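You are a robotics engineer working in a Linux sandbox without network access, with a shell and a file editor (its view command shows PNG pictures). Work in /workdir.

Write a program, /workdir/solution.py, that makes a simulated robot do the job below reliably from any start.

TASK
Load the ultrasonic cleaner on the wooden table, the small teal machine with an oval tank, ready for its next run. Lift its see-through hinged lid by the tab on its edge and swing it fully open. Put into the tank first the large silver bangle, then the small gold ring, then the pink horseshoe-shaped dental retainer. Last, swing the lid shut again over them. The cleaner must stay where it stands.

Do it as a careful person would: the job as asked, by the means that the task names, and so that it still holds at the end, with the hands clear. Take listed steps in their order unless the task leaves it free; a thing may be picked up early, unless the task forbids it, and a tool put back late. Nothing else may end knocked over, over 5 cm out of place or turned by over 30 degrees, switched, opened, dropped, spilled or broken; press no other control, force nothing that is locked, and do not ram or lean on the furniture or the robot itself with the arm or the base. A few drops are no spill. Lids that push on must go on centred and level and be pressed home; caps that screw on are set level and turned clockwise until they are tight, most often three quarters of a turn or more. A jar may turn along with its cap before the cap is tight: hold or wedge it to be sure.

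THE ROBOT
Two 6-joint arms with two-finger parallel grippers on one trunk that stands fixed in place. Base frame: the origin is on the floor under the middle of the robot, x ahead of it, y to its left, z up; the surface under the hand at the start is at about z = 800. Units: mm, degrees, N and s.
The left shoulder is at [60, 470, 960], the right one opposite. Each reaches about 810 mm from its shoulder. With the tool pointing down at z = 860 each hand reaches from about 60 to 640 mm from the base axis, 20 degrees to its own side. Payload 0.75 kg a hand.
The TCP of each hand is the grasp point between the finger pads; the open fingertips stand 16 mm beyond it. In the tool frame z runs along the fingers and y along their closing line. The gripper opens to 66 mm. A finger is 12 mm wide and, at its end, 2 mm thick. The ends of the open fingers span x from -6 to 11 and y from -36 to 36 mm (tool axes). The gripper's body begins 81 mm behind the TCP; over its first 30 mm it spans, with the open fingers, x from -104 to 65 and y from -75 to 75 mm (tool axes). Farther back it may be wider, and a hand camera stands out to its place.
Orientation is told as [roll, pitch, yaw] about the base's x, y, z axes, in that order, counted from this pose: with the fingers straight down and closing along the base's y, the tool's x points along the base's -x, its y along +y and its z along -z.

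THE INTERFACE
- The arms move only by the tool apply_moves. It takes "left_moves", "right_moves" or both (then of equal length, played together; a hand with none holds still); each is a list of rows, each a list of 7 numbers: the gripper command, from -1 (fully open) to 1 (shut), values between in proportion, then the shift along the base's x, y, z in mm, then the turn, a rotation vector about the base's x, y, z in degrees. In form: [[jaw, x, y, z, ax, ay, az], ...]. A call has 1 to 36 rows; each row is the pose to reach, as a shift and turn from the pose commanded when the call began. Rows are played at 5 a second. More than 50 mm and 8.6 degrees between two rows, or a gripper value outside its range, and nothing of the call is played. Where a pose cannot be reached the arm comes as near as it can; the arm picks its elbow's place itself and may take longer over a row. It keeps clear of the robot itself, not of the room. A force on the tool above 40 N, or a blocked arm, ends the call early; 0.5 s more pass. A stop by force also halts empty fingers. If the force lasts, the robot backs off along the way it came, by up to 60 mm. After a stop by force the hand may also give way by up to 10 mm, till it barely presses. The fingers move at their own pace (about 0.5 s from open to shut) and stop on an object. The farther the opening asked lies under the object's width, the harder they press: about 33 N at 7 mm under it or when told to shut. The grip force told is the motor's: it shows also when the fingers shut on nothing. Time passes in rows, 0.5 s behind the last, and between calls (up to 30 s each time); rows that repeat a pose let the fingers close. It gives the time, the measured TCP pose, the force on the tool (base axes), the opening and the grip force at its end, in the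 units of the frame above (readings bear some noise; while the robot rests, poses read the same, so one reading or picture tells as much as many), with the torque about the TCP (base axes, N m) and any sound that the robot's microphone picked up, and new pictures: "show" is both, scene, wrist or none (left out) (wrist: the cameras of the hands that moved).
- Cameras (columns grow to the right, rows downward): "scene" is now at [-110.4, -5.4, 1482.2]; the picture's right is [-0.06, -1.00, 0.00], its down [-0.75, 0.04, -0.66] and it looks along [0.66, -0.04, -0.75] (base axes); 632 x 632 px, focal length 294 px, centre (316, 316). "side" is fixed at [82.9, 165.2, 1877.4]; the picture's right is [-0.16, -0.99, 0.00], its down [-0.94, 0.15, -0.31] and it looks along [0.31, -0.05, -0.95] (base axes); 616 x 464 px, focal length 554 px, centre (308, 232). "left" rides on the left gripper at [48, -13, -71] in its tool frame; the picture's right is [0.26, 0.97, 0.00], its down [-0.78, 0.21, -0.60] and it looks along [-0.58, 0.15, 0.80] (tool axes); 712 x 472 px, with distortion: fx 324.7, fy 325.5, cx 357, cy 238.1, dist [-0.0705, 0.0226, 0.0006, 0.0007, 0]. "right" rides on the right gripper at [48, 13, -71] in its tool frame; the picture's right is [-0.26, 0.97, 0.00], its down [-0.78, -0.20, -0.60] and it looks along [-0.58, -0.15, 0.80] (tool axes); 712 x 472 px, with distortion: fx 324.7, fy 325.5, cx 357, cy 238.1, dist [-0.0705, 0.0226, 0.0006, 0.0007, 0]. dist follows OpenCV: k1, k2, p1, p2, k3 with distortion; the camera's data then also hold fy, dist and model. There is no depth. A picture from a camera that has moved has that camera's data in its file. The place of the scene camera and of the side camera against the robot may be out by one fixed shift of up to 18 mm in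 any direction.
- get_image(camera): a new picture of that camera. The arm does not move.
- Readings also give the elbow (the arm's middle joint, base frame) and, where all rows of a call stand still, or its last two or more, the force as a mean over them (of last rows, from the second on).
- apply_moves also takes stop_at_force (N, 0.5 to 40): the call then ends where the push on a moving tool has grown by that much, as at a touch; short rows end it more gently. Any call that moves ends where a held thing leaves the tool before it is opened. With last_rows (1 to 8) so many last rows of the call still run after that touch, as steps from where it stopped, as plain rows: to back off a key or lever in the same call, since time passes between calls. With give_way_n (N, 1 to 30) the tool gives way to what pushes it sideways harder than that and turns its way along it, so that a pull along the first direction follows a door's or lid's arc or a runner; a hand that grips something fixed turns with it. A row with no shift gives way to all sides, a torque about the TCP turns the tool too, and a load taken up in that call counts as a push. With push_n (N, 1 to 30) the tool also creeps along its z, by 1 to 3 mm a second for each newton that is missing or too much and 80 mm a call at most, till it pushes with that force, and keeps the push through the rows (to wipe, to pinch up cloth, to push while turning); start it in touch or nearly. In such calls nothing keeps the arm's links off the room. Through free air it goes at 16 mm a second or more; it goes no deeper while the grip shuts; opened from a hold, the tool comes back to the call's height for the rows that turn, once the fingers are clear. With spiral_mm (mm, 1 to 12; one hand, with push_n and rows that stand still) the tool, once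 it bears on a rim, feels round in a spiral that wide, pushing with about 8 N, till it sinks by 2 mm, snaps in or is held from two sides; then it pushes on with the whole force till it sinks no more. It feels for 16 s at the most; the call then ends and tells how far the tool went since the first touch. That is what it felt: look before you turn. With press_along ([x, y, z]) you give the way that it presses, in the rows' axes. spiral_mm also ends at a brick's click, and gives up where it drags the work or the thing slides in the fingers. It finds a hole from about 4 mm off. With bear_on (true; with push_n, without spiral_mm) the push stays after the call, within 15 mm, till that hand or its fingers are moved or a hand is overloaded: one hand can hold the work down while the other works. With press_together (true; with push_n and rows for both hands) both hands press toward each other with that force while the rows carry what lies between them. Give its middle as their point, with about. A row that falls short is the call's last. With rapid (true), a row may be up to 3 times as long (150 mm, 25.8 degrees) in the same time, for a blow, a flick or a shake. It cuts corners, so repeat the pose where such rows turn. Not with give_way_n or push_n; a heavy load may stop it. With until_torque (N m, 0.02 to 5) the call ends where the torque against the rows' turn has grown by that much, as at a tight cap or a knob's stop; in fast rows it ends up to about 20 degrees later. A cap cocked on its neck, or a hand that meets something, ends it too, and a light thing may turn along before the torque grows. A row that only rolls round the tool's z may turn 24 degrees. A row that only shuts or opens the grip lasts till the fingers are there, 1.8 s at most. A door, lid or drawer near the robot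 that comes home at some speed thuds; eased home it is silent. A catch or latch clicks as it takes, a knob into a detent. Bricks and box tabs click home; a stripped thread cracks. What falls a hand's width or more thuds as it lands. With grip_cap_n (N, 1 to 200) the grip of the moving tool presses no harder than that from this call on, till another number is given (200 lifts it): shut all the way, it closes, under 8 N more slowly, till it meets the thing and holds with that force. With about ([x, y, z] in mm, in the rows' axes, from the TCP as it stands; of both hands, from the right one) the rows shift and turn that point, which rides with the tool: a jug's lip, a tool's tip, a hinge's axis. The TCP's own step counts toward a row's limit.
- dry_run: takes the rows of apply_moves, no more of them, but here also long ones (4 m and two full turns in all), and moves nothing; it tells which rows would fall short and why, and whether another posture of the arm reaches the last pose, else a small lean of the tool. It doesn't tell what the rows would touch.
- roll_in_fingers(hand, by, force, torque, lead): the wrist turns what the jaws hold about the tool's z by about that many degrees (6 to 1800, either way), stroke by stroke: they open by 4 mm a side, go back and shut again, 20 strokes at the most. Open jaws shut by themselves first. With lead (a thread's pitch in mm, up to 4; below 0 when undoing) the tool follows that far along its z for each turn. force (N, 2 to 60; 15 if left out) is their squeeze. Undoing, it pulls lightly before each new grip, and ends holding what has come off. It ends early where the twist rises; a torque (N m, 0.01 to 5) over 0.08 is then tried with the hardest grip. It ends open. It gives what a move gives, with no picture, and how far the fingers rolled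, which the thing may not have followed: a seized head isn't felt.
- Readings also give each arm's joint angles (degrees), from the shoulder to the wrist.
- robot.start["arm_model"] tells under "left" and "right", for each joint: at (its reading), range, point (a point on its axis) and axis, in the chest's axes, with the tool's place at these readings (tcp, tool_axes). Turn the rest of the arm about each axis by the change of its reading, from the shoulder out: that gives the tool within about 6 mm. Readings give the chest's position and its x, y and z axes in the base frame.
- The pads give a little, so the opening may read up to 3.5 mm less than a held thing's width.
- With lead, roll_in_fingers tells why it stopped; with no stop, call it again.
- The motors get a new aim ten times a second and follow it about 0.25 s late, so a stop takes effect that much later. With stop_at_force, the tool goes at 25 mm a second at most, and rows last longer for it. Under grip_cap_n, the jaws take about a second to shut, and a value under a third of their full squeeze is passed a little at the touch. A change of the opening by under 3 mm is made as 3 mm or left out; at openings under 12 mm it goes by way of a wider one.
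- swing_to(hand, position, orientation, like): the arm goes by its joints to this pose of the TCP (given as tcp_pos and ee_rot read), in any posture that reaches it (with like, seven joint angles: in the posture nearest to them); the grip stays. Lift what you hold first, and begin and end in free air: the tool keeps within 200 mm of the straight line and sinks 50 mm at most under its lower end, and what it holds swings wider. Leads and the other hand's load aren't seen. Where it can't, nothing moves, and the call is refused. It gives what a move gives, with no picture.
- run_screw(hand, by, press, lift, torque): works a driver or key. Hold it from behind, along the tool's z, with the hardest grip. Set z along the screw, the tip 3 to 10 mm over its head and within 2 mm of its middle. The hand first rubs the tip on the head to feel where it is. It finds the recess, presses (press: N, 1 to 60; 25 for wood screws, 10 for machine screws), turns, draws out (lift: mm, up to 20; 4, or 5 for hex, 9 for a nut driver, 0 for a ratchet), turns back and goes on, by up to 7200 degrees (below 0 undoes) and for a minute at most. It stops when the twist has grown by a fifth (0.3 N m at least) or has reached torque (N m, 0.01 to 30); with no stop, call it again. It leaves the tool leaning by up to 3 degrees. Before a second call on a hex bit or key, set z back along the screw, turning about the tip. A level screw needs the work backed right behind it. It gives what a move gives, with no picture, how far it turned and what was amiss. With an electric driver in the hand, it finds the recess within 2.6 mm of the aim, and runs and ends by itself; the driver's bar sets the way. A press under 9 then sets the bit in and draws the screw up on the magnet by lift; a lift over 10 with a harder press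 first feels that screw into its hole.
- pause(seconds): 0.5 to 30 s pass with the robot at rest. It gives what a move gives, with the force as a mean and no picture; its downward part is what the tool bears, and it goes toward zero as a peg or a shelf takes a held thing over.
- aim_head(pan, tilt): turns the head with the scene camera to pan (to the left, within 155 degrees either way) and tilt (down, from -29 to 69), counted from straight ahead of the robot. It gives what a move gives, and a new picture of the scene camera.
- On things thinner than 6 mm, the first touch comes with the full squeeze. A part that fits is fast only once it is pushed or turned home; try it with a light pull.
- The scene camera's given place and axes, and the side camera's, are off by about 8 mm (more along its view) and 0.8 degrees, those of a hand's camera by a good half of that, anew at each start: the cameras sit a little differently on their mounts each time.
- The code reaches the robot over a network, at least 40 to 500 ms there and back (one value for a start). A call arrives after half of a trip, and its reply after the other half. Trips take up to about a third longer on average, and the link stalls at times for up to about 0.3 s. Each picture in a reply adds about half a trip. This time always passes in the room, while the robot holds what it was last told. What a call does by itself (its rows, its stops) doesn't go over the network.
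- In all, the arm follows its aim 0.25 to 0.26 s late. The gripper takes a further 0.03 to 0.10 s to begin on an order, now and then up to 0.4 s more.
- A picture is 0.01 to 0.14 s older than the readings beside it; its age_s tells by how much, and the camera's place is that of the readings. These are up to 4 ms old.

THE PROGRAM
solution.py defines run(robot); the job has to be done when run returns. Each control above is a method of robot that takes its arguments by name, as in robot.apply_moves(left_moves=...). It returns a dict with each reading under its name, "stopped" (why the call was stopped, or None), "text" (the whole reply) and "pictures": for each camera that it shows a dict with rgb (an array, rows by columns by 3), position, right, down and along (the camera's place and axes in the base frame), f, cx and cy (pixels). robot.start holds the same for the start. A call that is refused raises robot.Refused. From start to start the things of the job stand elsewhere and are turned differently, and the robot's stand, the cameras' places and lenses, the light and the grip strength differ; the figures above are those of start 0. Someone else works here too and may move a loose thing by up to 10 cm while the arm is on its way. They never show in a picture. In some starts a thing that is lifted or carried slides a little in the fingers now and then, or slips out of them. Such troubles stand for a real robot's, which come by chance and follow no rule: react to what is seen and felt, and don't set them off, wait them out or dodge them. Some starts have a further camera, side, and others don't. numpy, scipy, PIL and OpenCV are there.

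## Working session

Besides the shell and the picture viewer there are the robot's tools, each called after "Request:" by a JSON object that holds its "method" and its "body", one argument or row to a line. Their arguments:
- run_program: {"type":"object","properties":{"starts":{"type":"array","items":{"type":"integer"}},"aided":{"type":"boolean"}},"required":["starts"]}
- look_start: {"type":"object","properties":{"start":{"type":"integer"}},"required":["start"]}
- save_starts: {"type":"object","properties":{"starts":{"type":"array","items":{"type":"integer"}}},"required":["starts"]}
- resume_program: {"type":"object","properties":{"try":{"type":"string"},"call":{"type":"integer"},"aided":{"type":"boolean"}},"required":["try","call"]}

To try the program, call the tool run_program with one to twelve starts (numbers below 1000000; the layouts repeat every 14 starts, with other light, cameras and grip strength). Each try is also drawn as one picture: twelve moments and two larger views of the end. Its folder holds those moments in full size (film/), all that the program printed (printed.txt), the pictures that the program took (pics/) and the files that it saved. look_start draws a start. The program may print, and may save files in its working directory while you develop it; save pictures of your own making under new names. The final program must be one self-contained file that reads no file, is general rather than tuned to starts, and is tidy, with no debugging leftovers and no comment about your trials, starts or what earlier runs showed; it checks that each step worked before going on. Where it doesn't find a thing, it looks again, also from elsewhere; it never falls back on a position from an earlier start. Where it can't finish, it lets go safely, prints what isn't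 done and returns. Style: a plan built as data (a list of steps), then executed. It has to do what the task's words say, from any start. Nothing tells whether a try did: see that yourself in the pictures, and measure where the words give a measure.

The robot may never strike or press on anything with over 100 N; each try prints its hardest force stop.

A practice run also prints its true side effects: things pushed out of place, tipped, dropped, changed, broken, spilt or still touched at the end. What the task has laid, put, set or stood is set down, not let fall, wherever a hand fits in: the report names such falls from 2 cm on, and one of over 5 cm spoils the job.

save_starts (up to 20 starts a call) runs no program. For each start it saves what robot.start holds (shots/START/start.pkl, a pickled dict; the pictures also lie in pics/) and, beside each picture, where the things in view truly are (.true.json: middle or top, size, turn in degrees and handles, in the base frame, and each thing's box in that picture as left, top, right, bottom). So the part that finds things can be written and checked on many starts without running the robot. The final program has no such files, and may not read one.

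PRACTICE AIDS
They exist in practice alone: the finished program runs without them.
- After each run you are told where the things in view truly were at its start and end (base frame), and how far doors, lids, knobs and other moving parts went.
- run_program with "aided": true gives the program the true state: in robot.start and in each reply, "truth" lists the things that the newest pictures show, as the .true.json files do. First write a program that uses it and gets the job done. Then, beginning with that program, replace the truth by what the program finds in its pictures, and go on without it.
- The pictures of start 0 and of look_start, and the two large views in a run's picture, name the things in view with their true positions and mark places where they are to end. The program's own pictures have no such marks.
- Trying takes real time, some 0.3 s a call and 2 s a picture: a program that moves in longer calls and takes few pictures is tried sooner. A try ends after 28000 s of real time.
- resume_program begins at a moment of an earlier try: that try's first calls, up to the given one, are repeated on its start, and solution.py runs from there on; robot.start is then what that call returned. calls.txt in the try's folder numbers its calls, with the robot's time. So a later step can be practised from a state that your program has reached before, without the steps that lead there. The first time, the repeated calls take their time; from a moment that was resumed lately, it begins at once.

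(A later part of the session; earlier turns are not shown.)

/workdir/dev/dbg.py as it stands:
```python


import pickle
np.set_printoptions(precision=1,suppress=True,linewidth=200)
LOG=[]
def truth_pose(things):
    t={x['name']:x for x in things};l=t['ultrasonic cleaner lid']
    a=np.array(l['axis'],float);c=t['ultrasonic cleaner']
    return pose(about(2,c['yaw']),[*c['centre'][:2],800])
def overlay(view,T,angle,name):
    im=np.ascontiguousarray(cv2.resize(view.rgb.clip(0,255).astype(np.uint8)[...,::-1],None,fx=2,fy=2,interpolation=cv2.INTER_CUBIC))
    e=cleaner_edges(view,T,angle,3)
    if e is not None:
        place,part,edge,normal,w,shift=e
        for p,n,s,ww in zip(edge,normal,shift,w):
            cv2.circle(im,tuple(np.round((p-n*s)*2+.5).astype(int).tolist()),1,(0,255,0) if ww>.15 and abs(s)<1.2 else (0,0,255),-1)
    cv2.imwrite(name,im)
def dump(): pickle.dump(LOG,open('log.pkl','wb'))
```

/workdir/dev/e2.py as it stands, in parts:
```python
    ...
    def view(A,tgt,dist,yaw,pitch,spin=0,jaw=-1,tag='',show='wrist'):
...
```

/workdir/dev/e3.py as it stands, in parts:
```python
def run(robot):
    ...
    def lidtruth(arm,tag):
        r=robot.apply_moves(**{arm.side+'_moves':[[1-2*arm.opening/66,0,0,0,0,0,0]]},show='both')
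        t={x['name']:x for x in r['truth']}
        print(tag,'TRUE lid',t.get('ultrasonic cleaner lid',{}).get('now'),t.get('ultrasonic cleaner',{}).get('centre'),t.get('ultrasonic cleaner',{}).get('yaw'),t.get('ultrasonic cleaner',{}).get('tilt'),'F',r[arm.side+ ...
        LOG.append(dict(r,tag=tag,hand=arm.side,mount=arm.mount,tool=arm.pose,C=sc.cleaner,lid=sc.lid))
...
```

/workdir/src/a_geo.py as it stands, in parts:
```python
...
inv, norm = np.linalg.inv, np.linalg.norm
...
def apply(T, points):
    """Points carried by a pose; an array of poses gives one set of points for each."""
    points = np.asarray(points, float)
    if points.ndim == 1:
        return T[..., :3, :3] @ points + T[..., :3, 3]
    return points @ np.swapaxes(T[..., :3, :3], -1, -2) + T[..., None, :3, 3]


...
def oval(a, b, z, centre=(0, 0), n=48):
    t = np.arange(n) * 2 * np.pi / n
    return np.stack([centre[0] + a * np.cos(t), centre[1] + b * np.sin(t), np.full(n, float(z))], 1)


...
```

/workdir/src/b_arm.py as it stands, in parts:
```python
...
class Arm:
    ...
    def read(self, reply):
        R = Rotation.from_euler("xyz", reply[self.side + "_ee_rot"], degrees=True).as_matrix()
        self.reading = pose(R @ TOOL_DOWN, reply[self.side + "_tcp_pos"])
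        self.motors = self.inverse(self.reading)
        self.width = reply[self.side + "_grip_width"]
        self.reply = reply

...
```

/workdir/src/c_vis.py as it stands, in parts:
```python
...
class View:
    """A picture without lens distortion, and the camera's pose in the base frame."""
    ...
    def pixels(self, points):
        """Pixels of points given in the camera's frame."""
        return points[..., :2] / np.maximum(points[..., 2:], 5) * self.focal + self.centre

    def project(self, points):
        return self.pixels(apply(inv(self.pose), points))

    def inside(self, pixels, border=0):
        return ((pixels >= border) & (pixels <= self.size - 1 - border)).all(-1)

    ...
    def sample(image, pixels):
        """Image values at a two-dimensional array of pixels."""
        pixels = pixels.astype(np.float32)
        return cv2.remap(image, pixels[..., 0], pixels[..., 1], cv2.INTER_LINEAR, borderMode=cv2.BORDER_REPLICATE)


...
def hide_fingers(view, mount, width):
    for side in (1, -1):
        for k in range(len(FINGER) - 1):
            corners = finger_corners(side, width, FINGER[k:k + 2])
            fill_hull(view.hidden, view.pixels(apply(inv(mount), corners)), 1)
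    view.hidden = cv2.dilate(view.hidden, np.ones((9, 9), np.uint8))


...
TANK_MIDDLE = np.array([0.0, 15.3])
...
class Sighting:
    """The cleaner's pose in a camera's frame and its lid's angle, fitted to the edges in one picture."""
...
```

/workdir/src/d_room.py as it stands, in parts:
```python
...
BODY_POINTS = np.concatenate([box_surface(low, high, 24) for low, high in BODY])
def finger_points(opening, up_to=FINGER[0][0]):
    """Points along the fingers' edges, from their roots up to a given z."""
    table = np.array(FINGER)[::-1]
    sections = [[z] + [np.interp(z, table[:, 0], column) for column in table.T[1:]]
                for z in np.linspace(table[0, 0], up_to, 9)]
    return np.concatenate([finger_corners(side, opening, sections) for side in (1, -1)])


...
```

View /workdir/v/in.png

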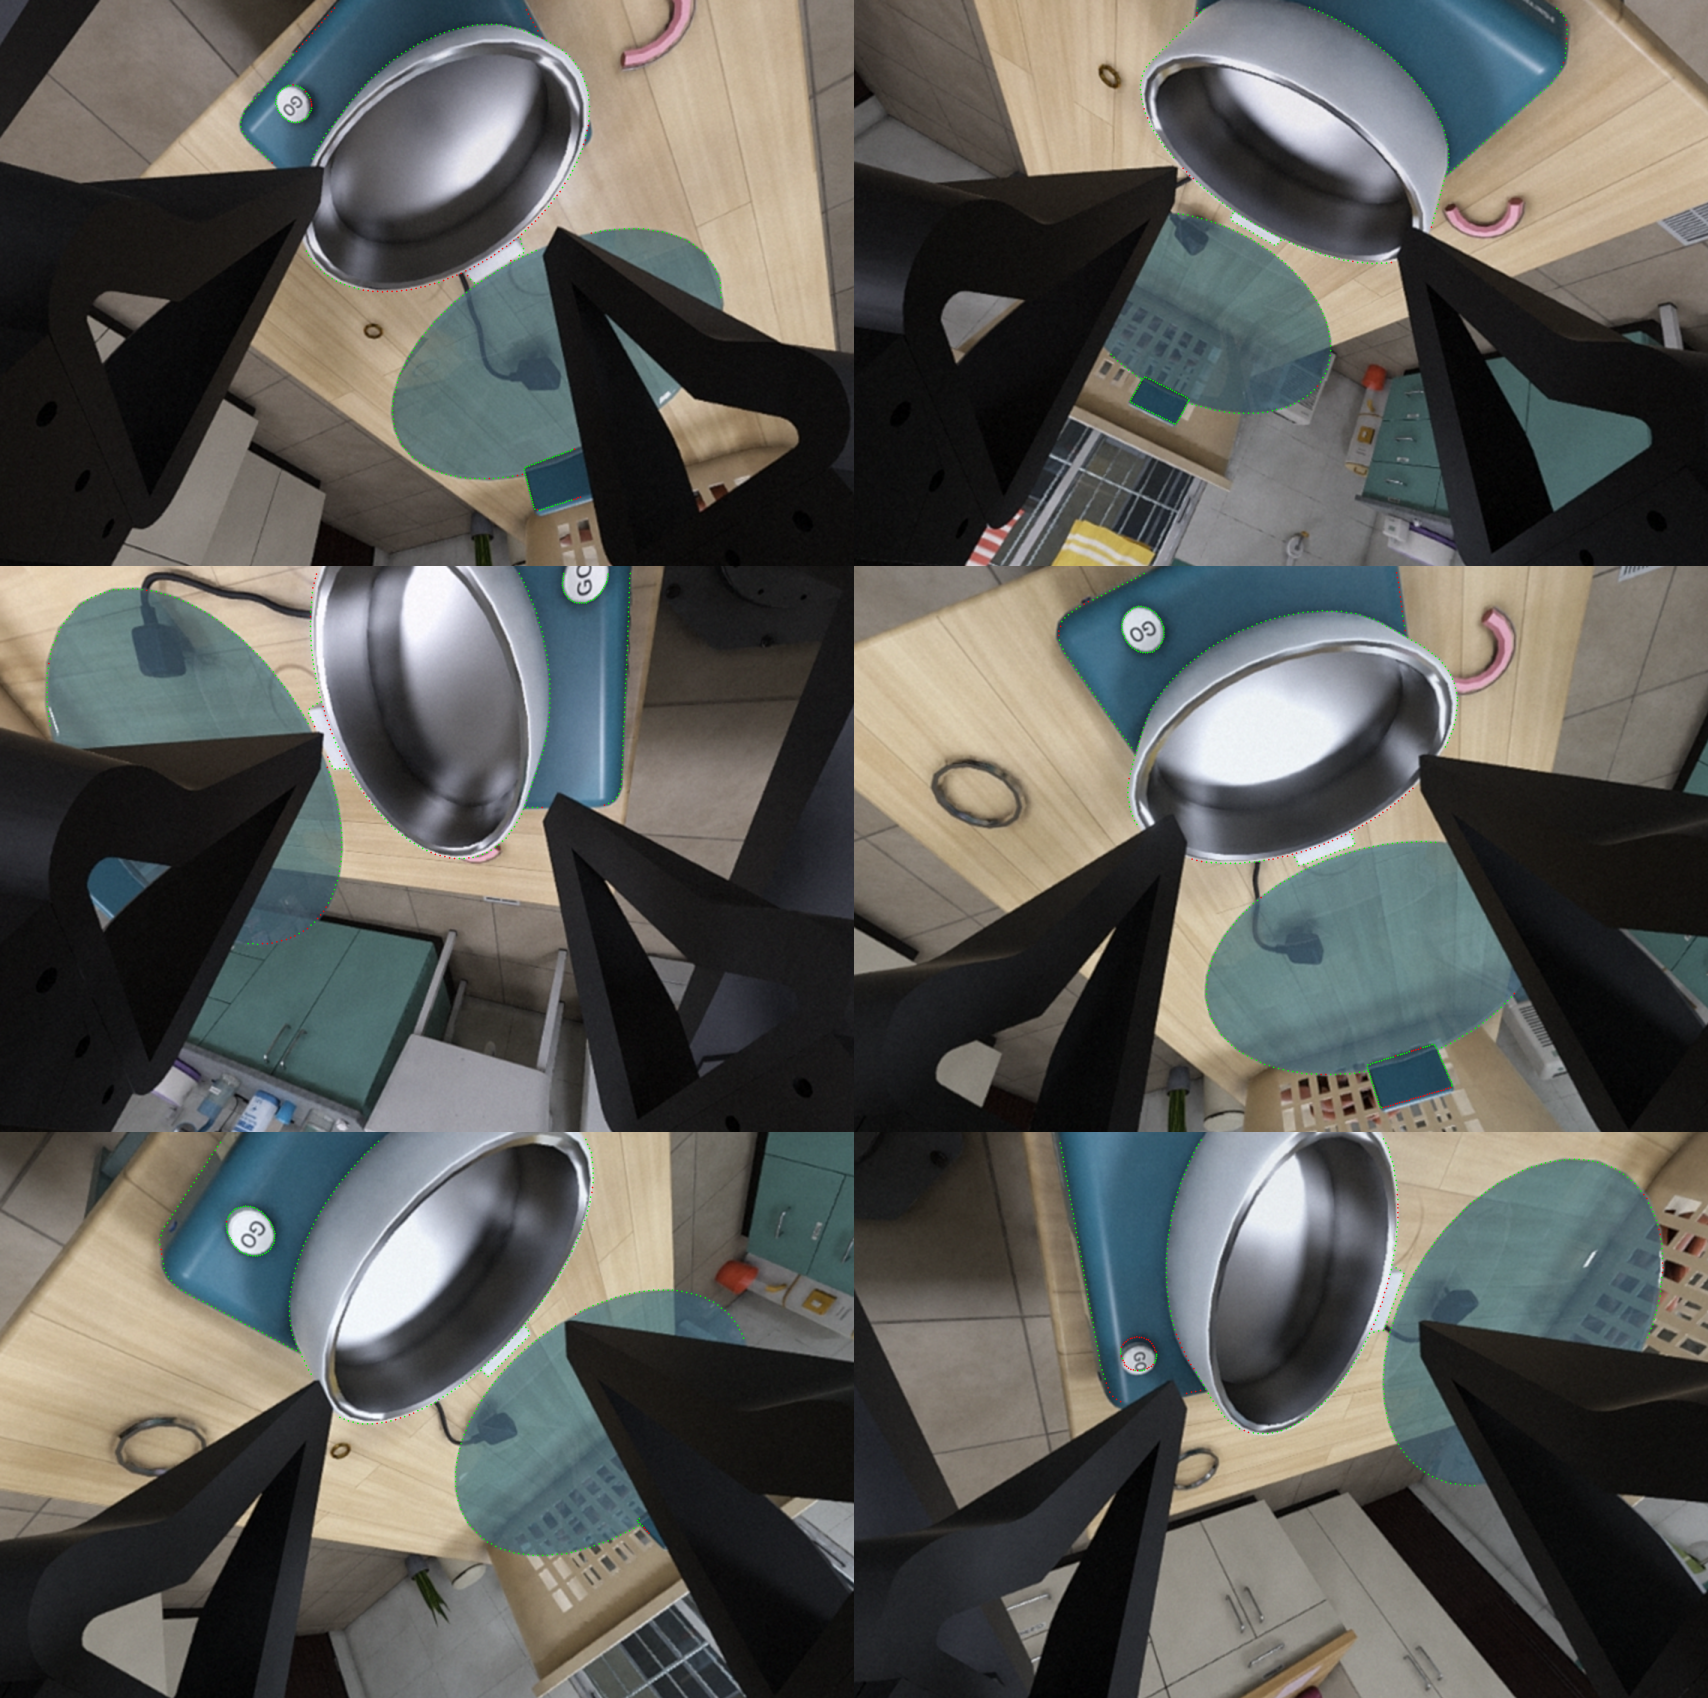

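View /workdir/v/body.png

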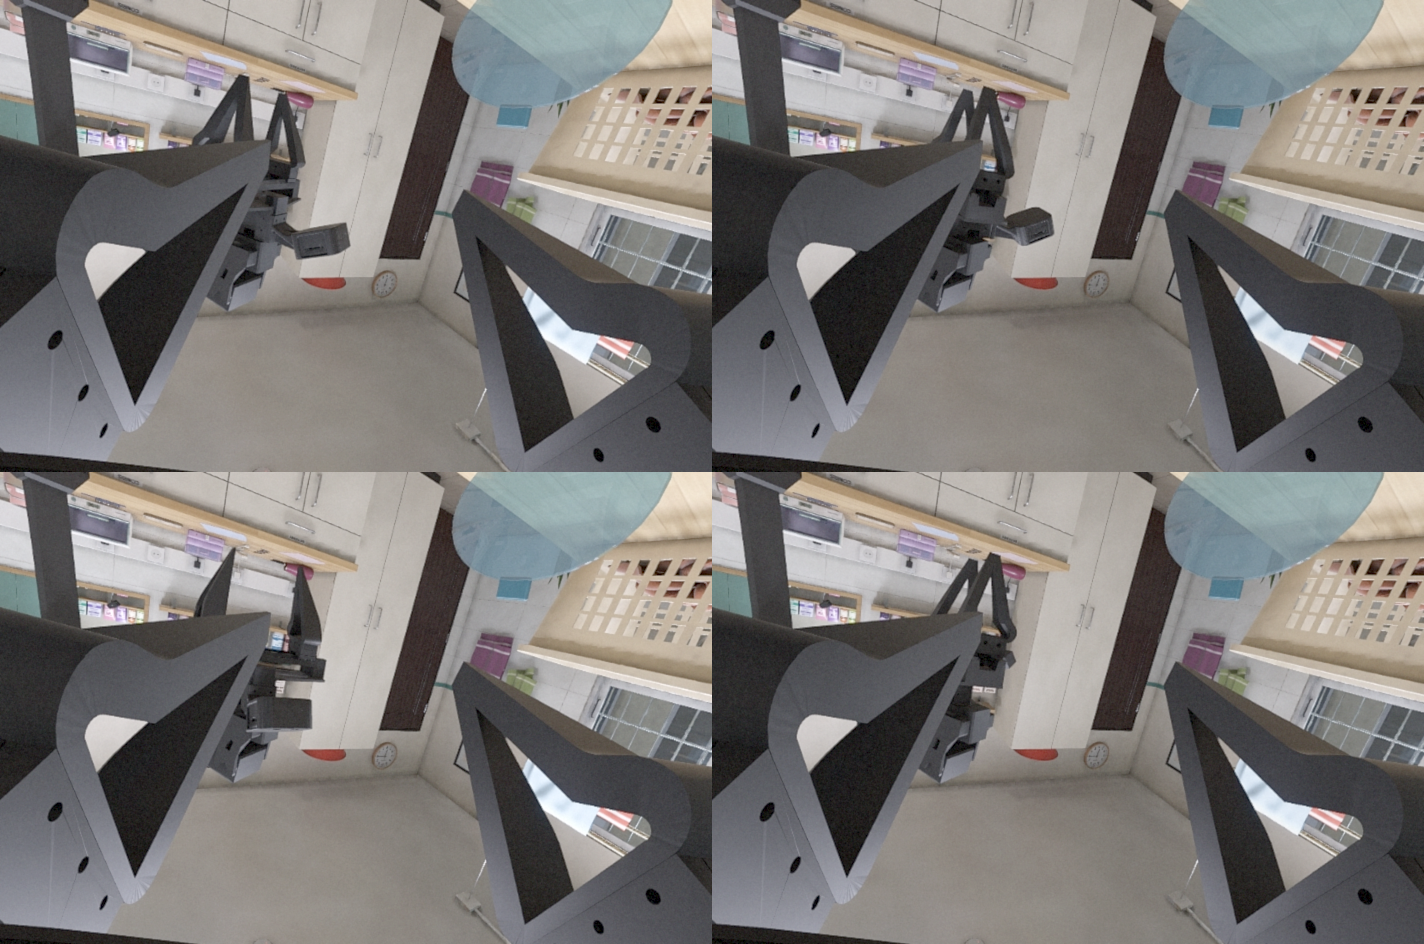

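```bash
cd /workdir; cat > dev/load.py <<'E'
import glob,json,time,sys
for f in sorted(glob.glob('src/*.py'))+['dev/dbg.py']:exec(open(f).read())
def big(view,k=2,gamma=1):
    return np.ascontiguousarray(cv2.resize((255*(view.rgb.clip(0,255)/255)**gamma).astype(np.uint8)[...,::-1],None,fx=k,fy=k,interpolation=cv2.INTER_CUBIC))
def dots(im,px,k=2,c=(0,255,0),r=1):
    for p in px: cv2.circle(im,tuple(np.round(np.clip(p,-1e4,1e4)*k+(k-1)/2).astype(int).tolist()),r,c,-1)
E
cat > /tmp/a.py <<'E'
exec(open('dev/load.py').read())
L=pickle.load(open('runs/006_start12/log.pkl','rb'))
out=[]
for d in L:
    if d['tag'] in('leftin0','leftin1','rightin0','leftin2'):
        v=View(d['pictures'][d['hand']]);v.pose=d['tool']@d['mount'];hide_fingers(v,d['mount'],66)
        s=Sighting(v,inv(v.pose)@d['C'],100,(6,2,3),(8,6,4,3,3));im=big(v,3,.7)
        for a,b,z,c in((85,52.5,110,(0,255,0)),(84,52,60,(0,0,255)),(76,44,60,(255,0,0))):
            dots(im,v.pixels(apply(s.pose,oval(a,b,z,TANK_MIDDLE,60))),3,c,2)
        c=(v.pixels(apply(s.pose,[0,15,90]))*3).astype(int)
        out.append(np.pad(im,((400,400),(450,450),(0,0)))[c[1]:c[1]+800,c[0]:c[0]+900])
cv2.imwrite('v/in2.png',np.vstack([np.hstack(out[:2]),np.hstack(out[2:])]))
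out=[]
for d in L:
    if d['tag']=='body':
        v=View(d['pictures']['left']);v.pose=d['tool']@d['mount'];im=big(v,3,.55)
        dots(im,v.project(apply(d['other'],BODY_POINTS)),3,(0,255,0),2);dots(im,v.project(apply(d['other'],finger_points(66))),3,(0,0,255),2)
        out.append(im[150:1000,500:1200])
cv2.imwrite('v/body2.png',np.vstack([np.hstack(out[:2]),np.hstack(out[2:])]))
E
python3 /tmp/a.py
```

```text
(no output)
```

View /workdir/v/in2.png

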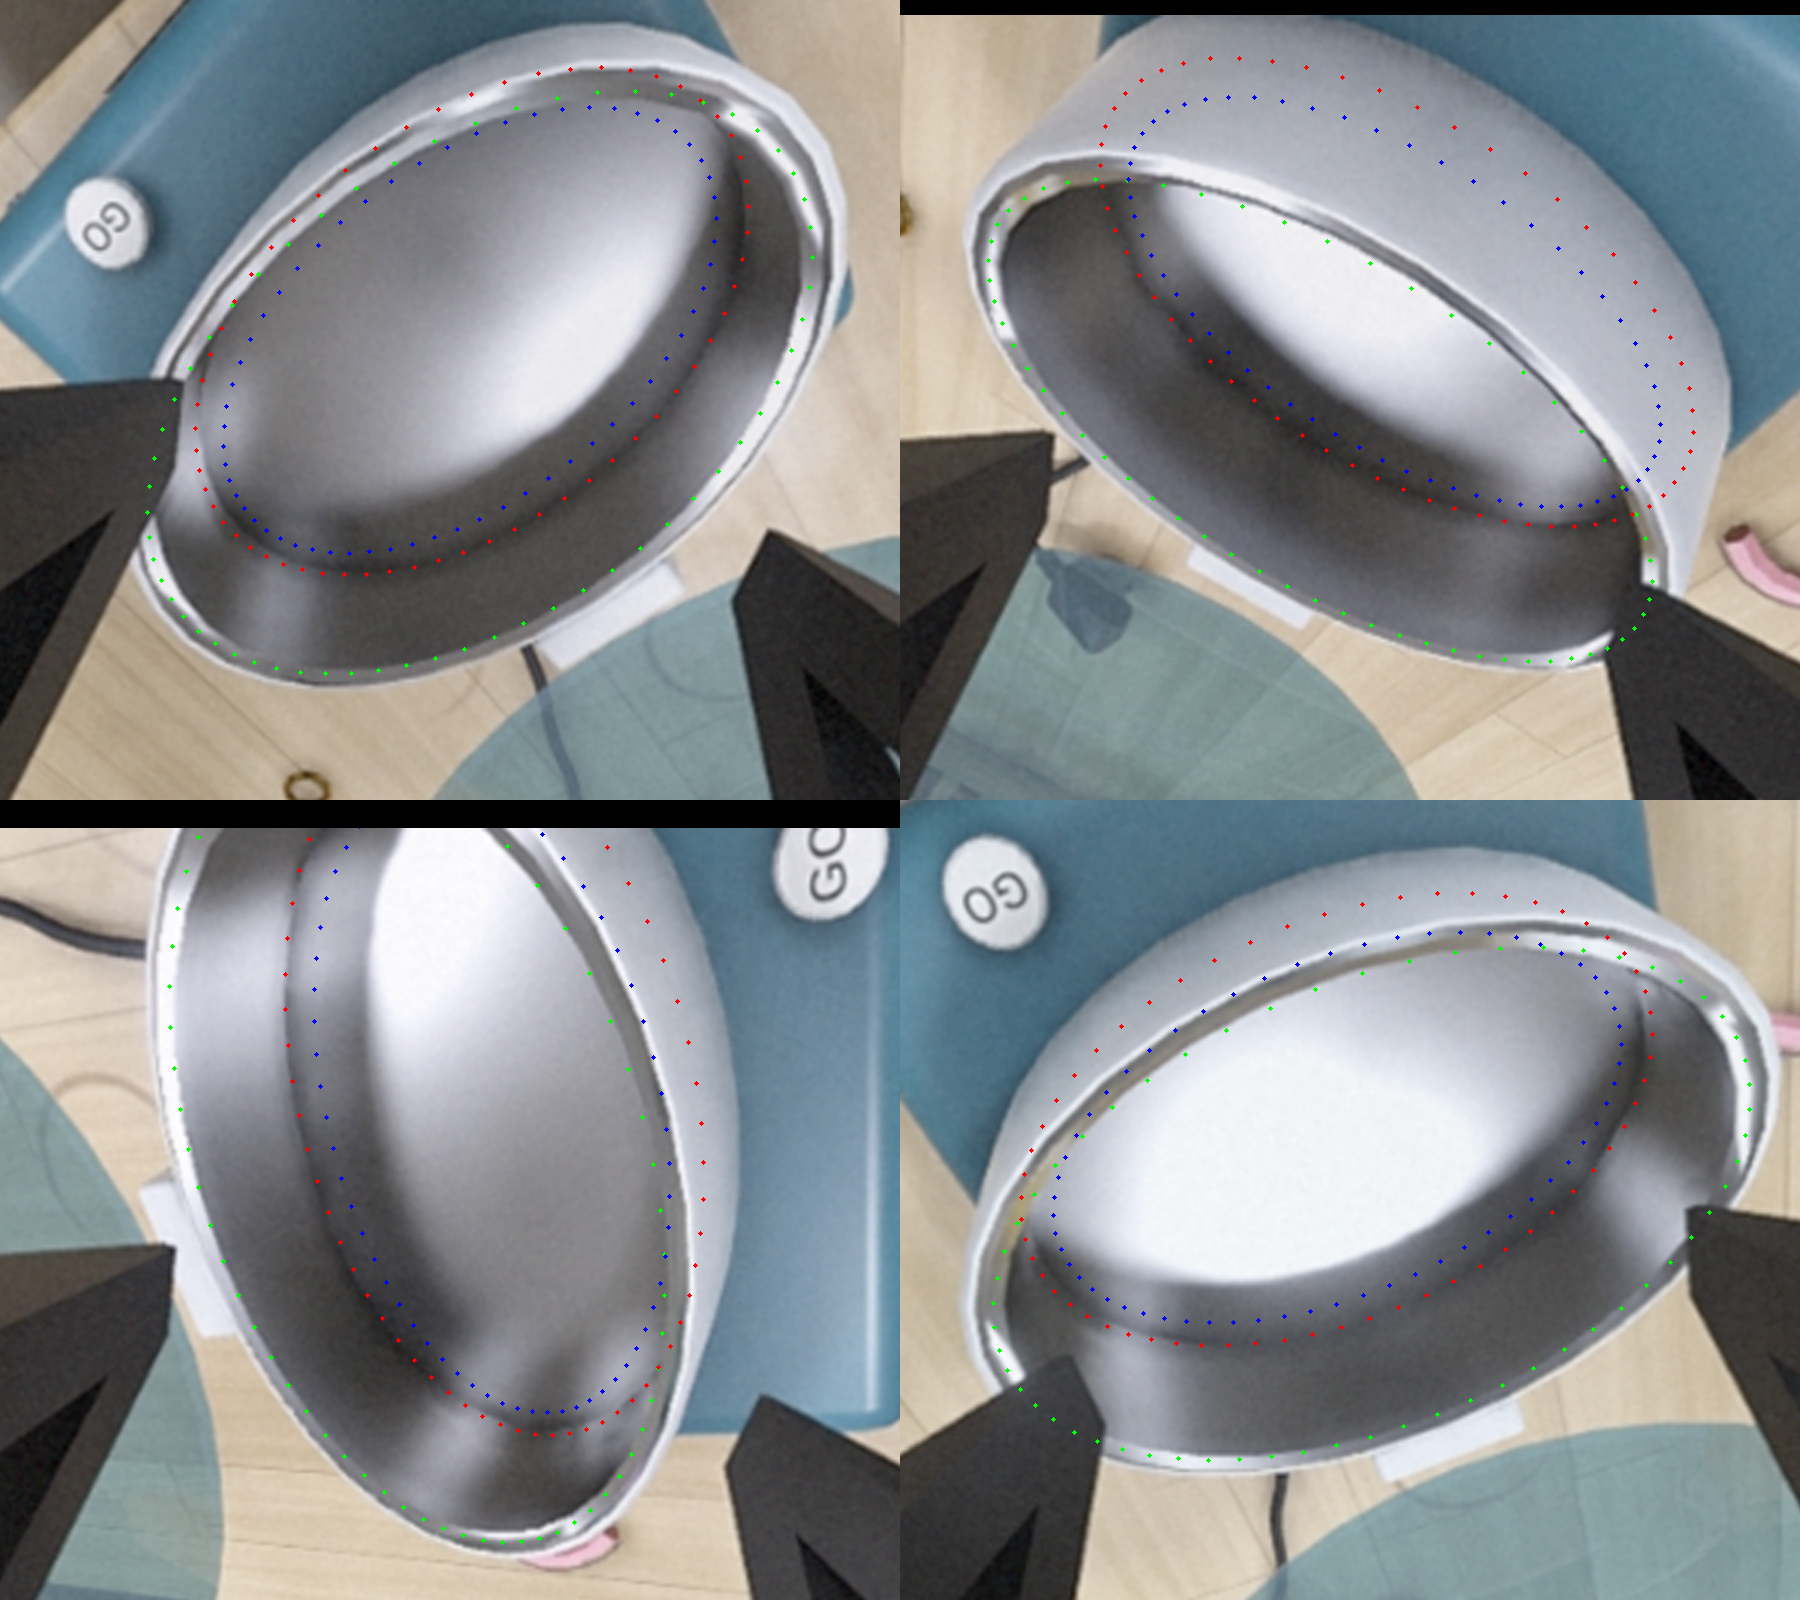

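View /workdir/v/body2.png

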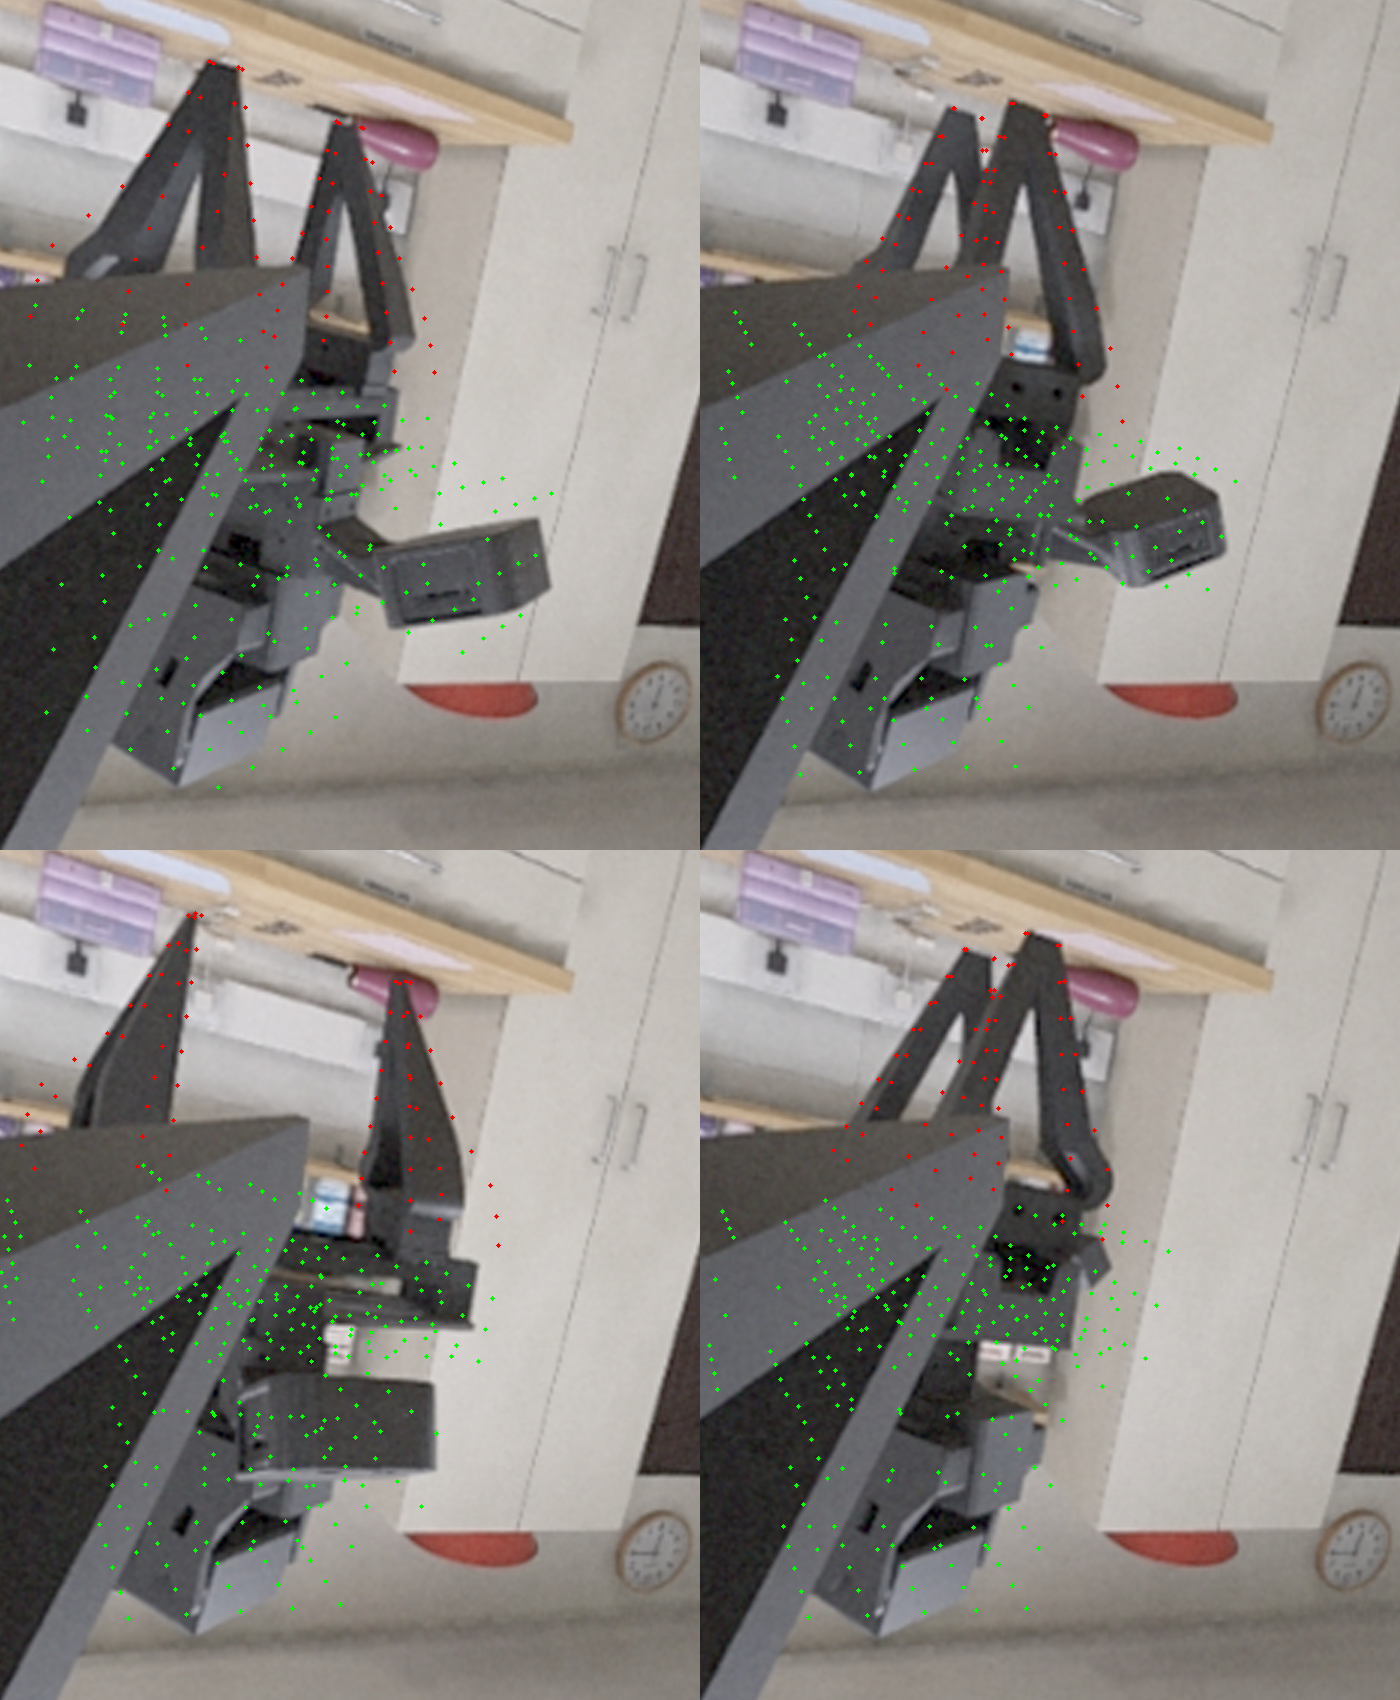

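```bash
cd /workdir; cat > /tmp/a.py <<'E'
exec(open('dev/load.py').read())
L=pickle.load(open('runs/006_start12/log.pkl','rb'))
for d in L:
    if d['tag'] in('a20','a100','open'): print(d['text'][:900])
out=[]
for nm,c in(('b',(379,-221,803)),('r',(523,-162,802)),('t',(410,182,805))):
  row=[]
  for d in L:
    if d['hand'] not in d['pictures'] or d['tag'][0]=='a':continue
    v=View(d['pictures'][d['hand']]);v.pose=d['tool']@d['mount'];hide_fingers(v,d['mount'],d[d['hand']+'_grip_width'])
    x,y=np.meshgrid(np.arange(-50,50,1/3),np.arange(50,-50,-1/3));P=np.stack([x+c[0],y+c[1],x*0+c[2]],-1)
    px=v.project(P)
    if v.inside(px[60:240,60:240]).all() and v.sample(v.hidden,px)[60:240,60:240].mean()<.05:
        im=v.sample(v.rgb,px).clip(0,255).astype(np.uint8)[...,::-1].copy()
        for k in range(0,300,30): im[k,::6]=0;im[::6,k]=0
        cv2.putText(im,d['tag'],(3,14),0,.5,(0,0,255));row.append(im)
  row=(row+[np.zeros((300,300,3),np.uint8)]*6)[:6];out.append(np.hstack(row))
cv2.imwrite('v/o.png',np.vstack(out))
E
python3 /tmp/a.py
```

```text
time_s: 71.3
left_tcp_pos: [309.9, 5.4, 970.4]
left_ee_rot: [1.7, 16.1, -171.3]
left_wrist_force: [2.0, -0.1, -9.1]
left_mean force: [0.42, 3.24, -9.8]
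left_ft_torque: [-0.31, 0.09, -0.1]
left_grip_width: 31.7
left_gripper_force: 9.9
left_joint angles: [67.4, 31.3, 0.0, 63.1, -15.4, 80.3, -102.3]
left_elbow: [139.1, 279.1, 1185.0]
right_tcp_pos: [301.5, -471.8, 1161.7]
right_ee_rot: [0.7, -7.1, -1.8]
right_wrist_force: [3.2, 1.1, 0.8]
right_mean force: [2.73, 0.57, 1.06]
right_ft_torque: [0.03, -0.05, 0.02]
right_grip_width: 65.9
right_gripper_force: 0.1
right_joint angles: [-0.9, -23.6, 0.0, 93.9, 0.7, 102.6, 0.9]
right_elbow: [-6.1, -468.9, 1259.0]
left joints allow a turn about the tool's z of: [70.0, -270.0]
chest position: [0.0, -0.1, 960.0]
chest axes: [[1.0, 0.0, 0.0], [0.0, 1.0, 0.0], [0.0, 0.0, 1.0]]
head pan, tilt: [-3.4, 44.8]
time_s: 85.4
left_tcp_pos: [458.3, 15.1, 1050.5]
left_ee_rot: [2.6, 40.5, -171.8]
left_wrist_force: [8.2, -12.8, 9.9]
left_mean force: [2.48, -4.56, 6.27]
left_ft_torque: [0.39, 0.4, 0.17]
left_grip_width: 31.9
left_gripper_force: 10.5
left_joint angles: [60.0, 40.9, 0.0, 38.6, -36.3, 81.9, -113.6]
left_elbow: [180.9, 261.1, 1147.9]
right_tcp_pos: [300.9, -471.8, 1162.0]
right_ee_rot: [0.7, -7.2, -1.8]
right_wrist_force: [1.6, -1.0, 0.3]
right_mean force: [2.02, -0.04, 0.47]
right_ft_torque: [0.01, -0.04, -0.03]
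right_grip_width: 65.9
right_gripper_force: 0.1
right_joint angles: [-1.0, -23.7, 0.0, 93.9, 0.6, 102.7, 0.9]
right_elbow: [-6.1, -468.9, 1259.0]
left joints allow a turn about the tool's z of: [60.0, -280.0]
chest position: [0.0, -0.0, 960.0]
chest axes: [[1.0, 0.0, 0.0001], [0.0, 1.0, -0.0001], [-0.0001, 0.0001, 1.0]]
head pan, tilt: [-3.4, 44.8]
time_s: 87.9
left_tcp_pos: [458.2, 14.7, 1052.3]
left_ee_rot: [3.0, 40.6, -171.4]
left_wrist_force: [-13.3, 23.3, -8.4]
left_mean force: [-12.96, 24.19, -9.49]
left_ft_torque: [-0.27, -0.13, -0.25]
left_grip_width: 65.9
left_gripper_force: 0.1
left_joint angles: [60.0, 40.9, 0.0, 38.3, -36.3, 81.9, -113.5]
left_elbow: [180.9, 261.1, 1147.9]
right_tcp_pos: [300.9, -471.8, 1162.1]
right_ee_rot: [0.7, -7.2, -1.8]
right_wrist_force: [2.3, -0.1, 0.3]
right_mean force: [2.18, 0.55, 0.25]
right_ft_torque: [0.0, -0.04, 0.02]
right_grip_width: 65.9
right_gripper_force: 0.1
right_joint angles: [-1.0, -23.7, 0.0, 93.9, 0.6, 102.7, 0.9]
right_elbow: [-6.1, -468.9, 1259.0]
left joints allow a turn about the tool's z of: [60.0, -280.0]
chest position: [0.0, -0.1, 960.0]
chest axes: [[1.0, 0.0, 0.0], [0.0, 1.0, 0.0], [0.0, 0.0, 1.0]]
head pan, tilt: [-3.4, 44.8]
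```

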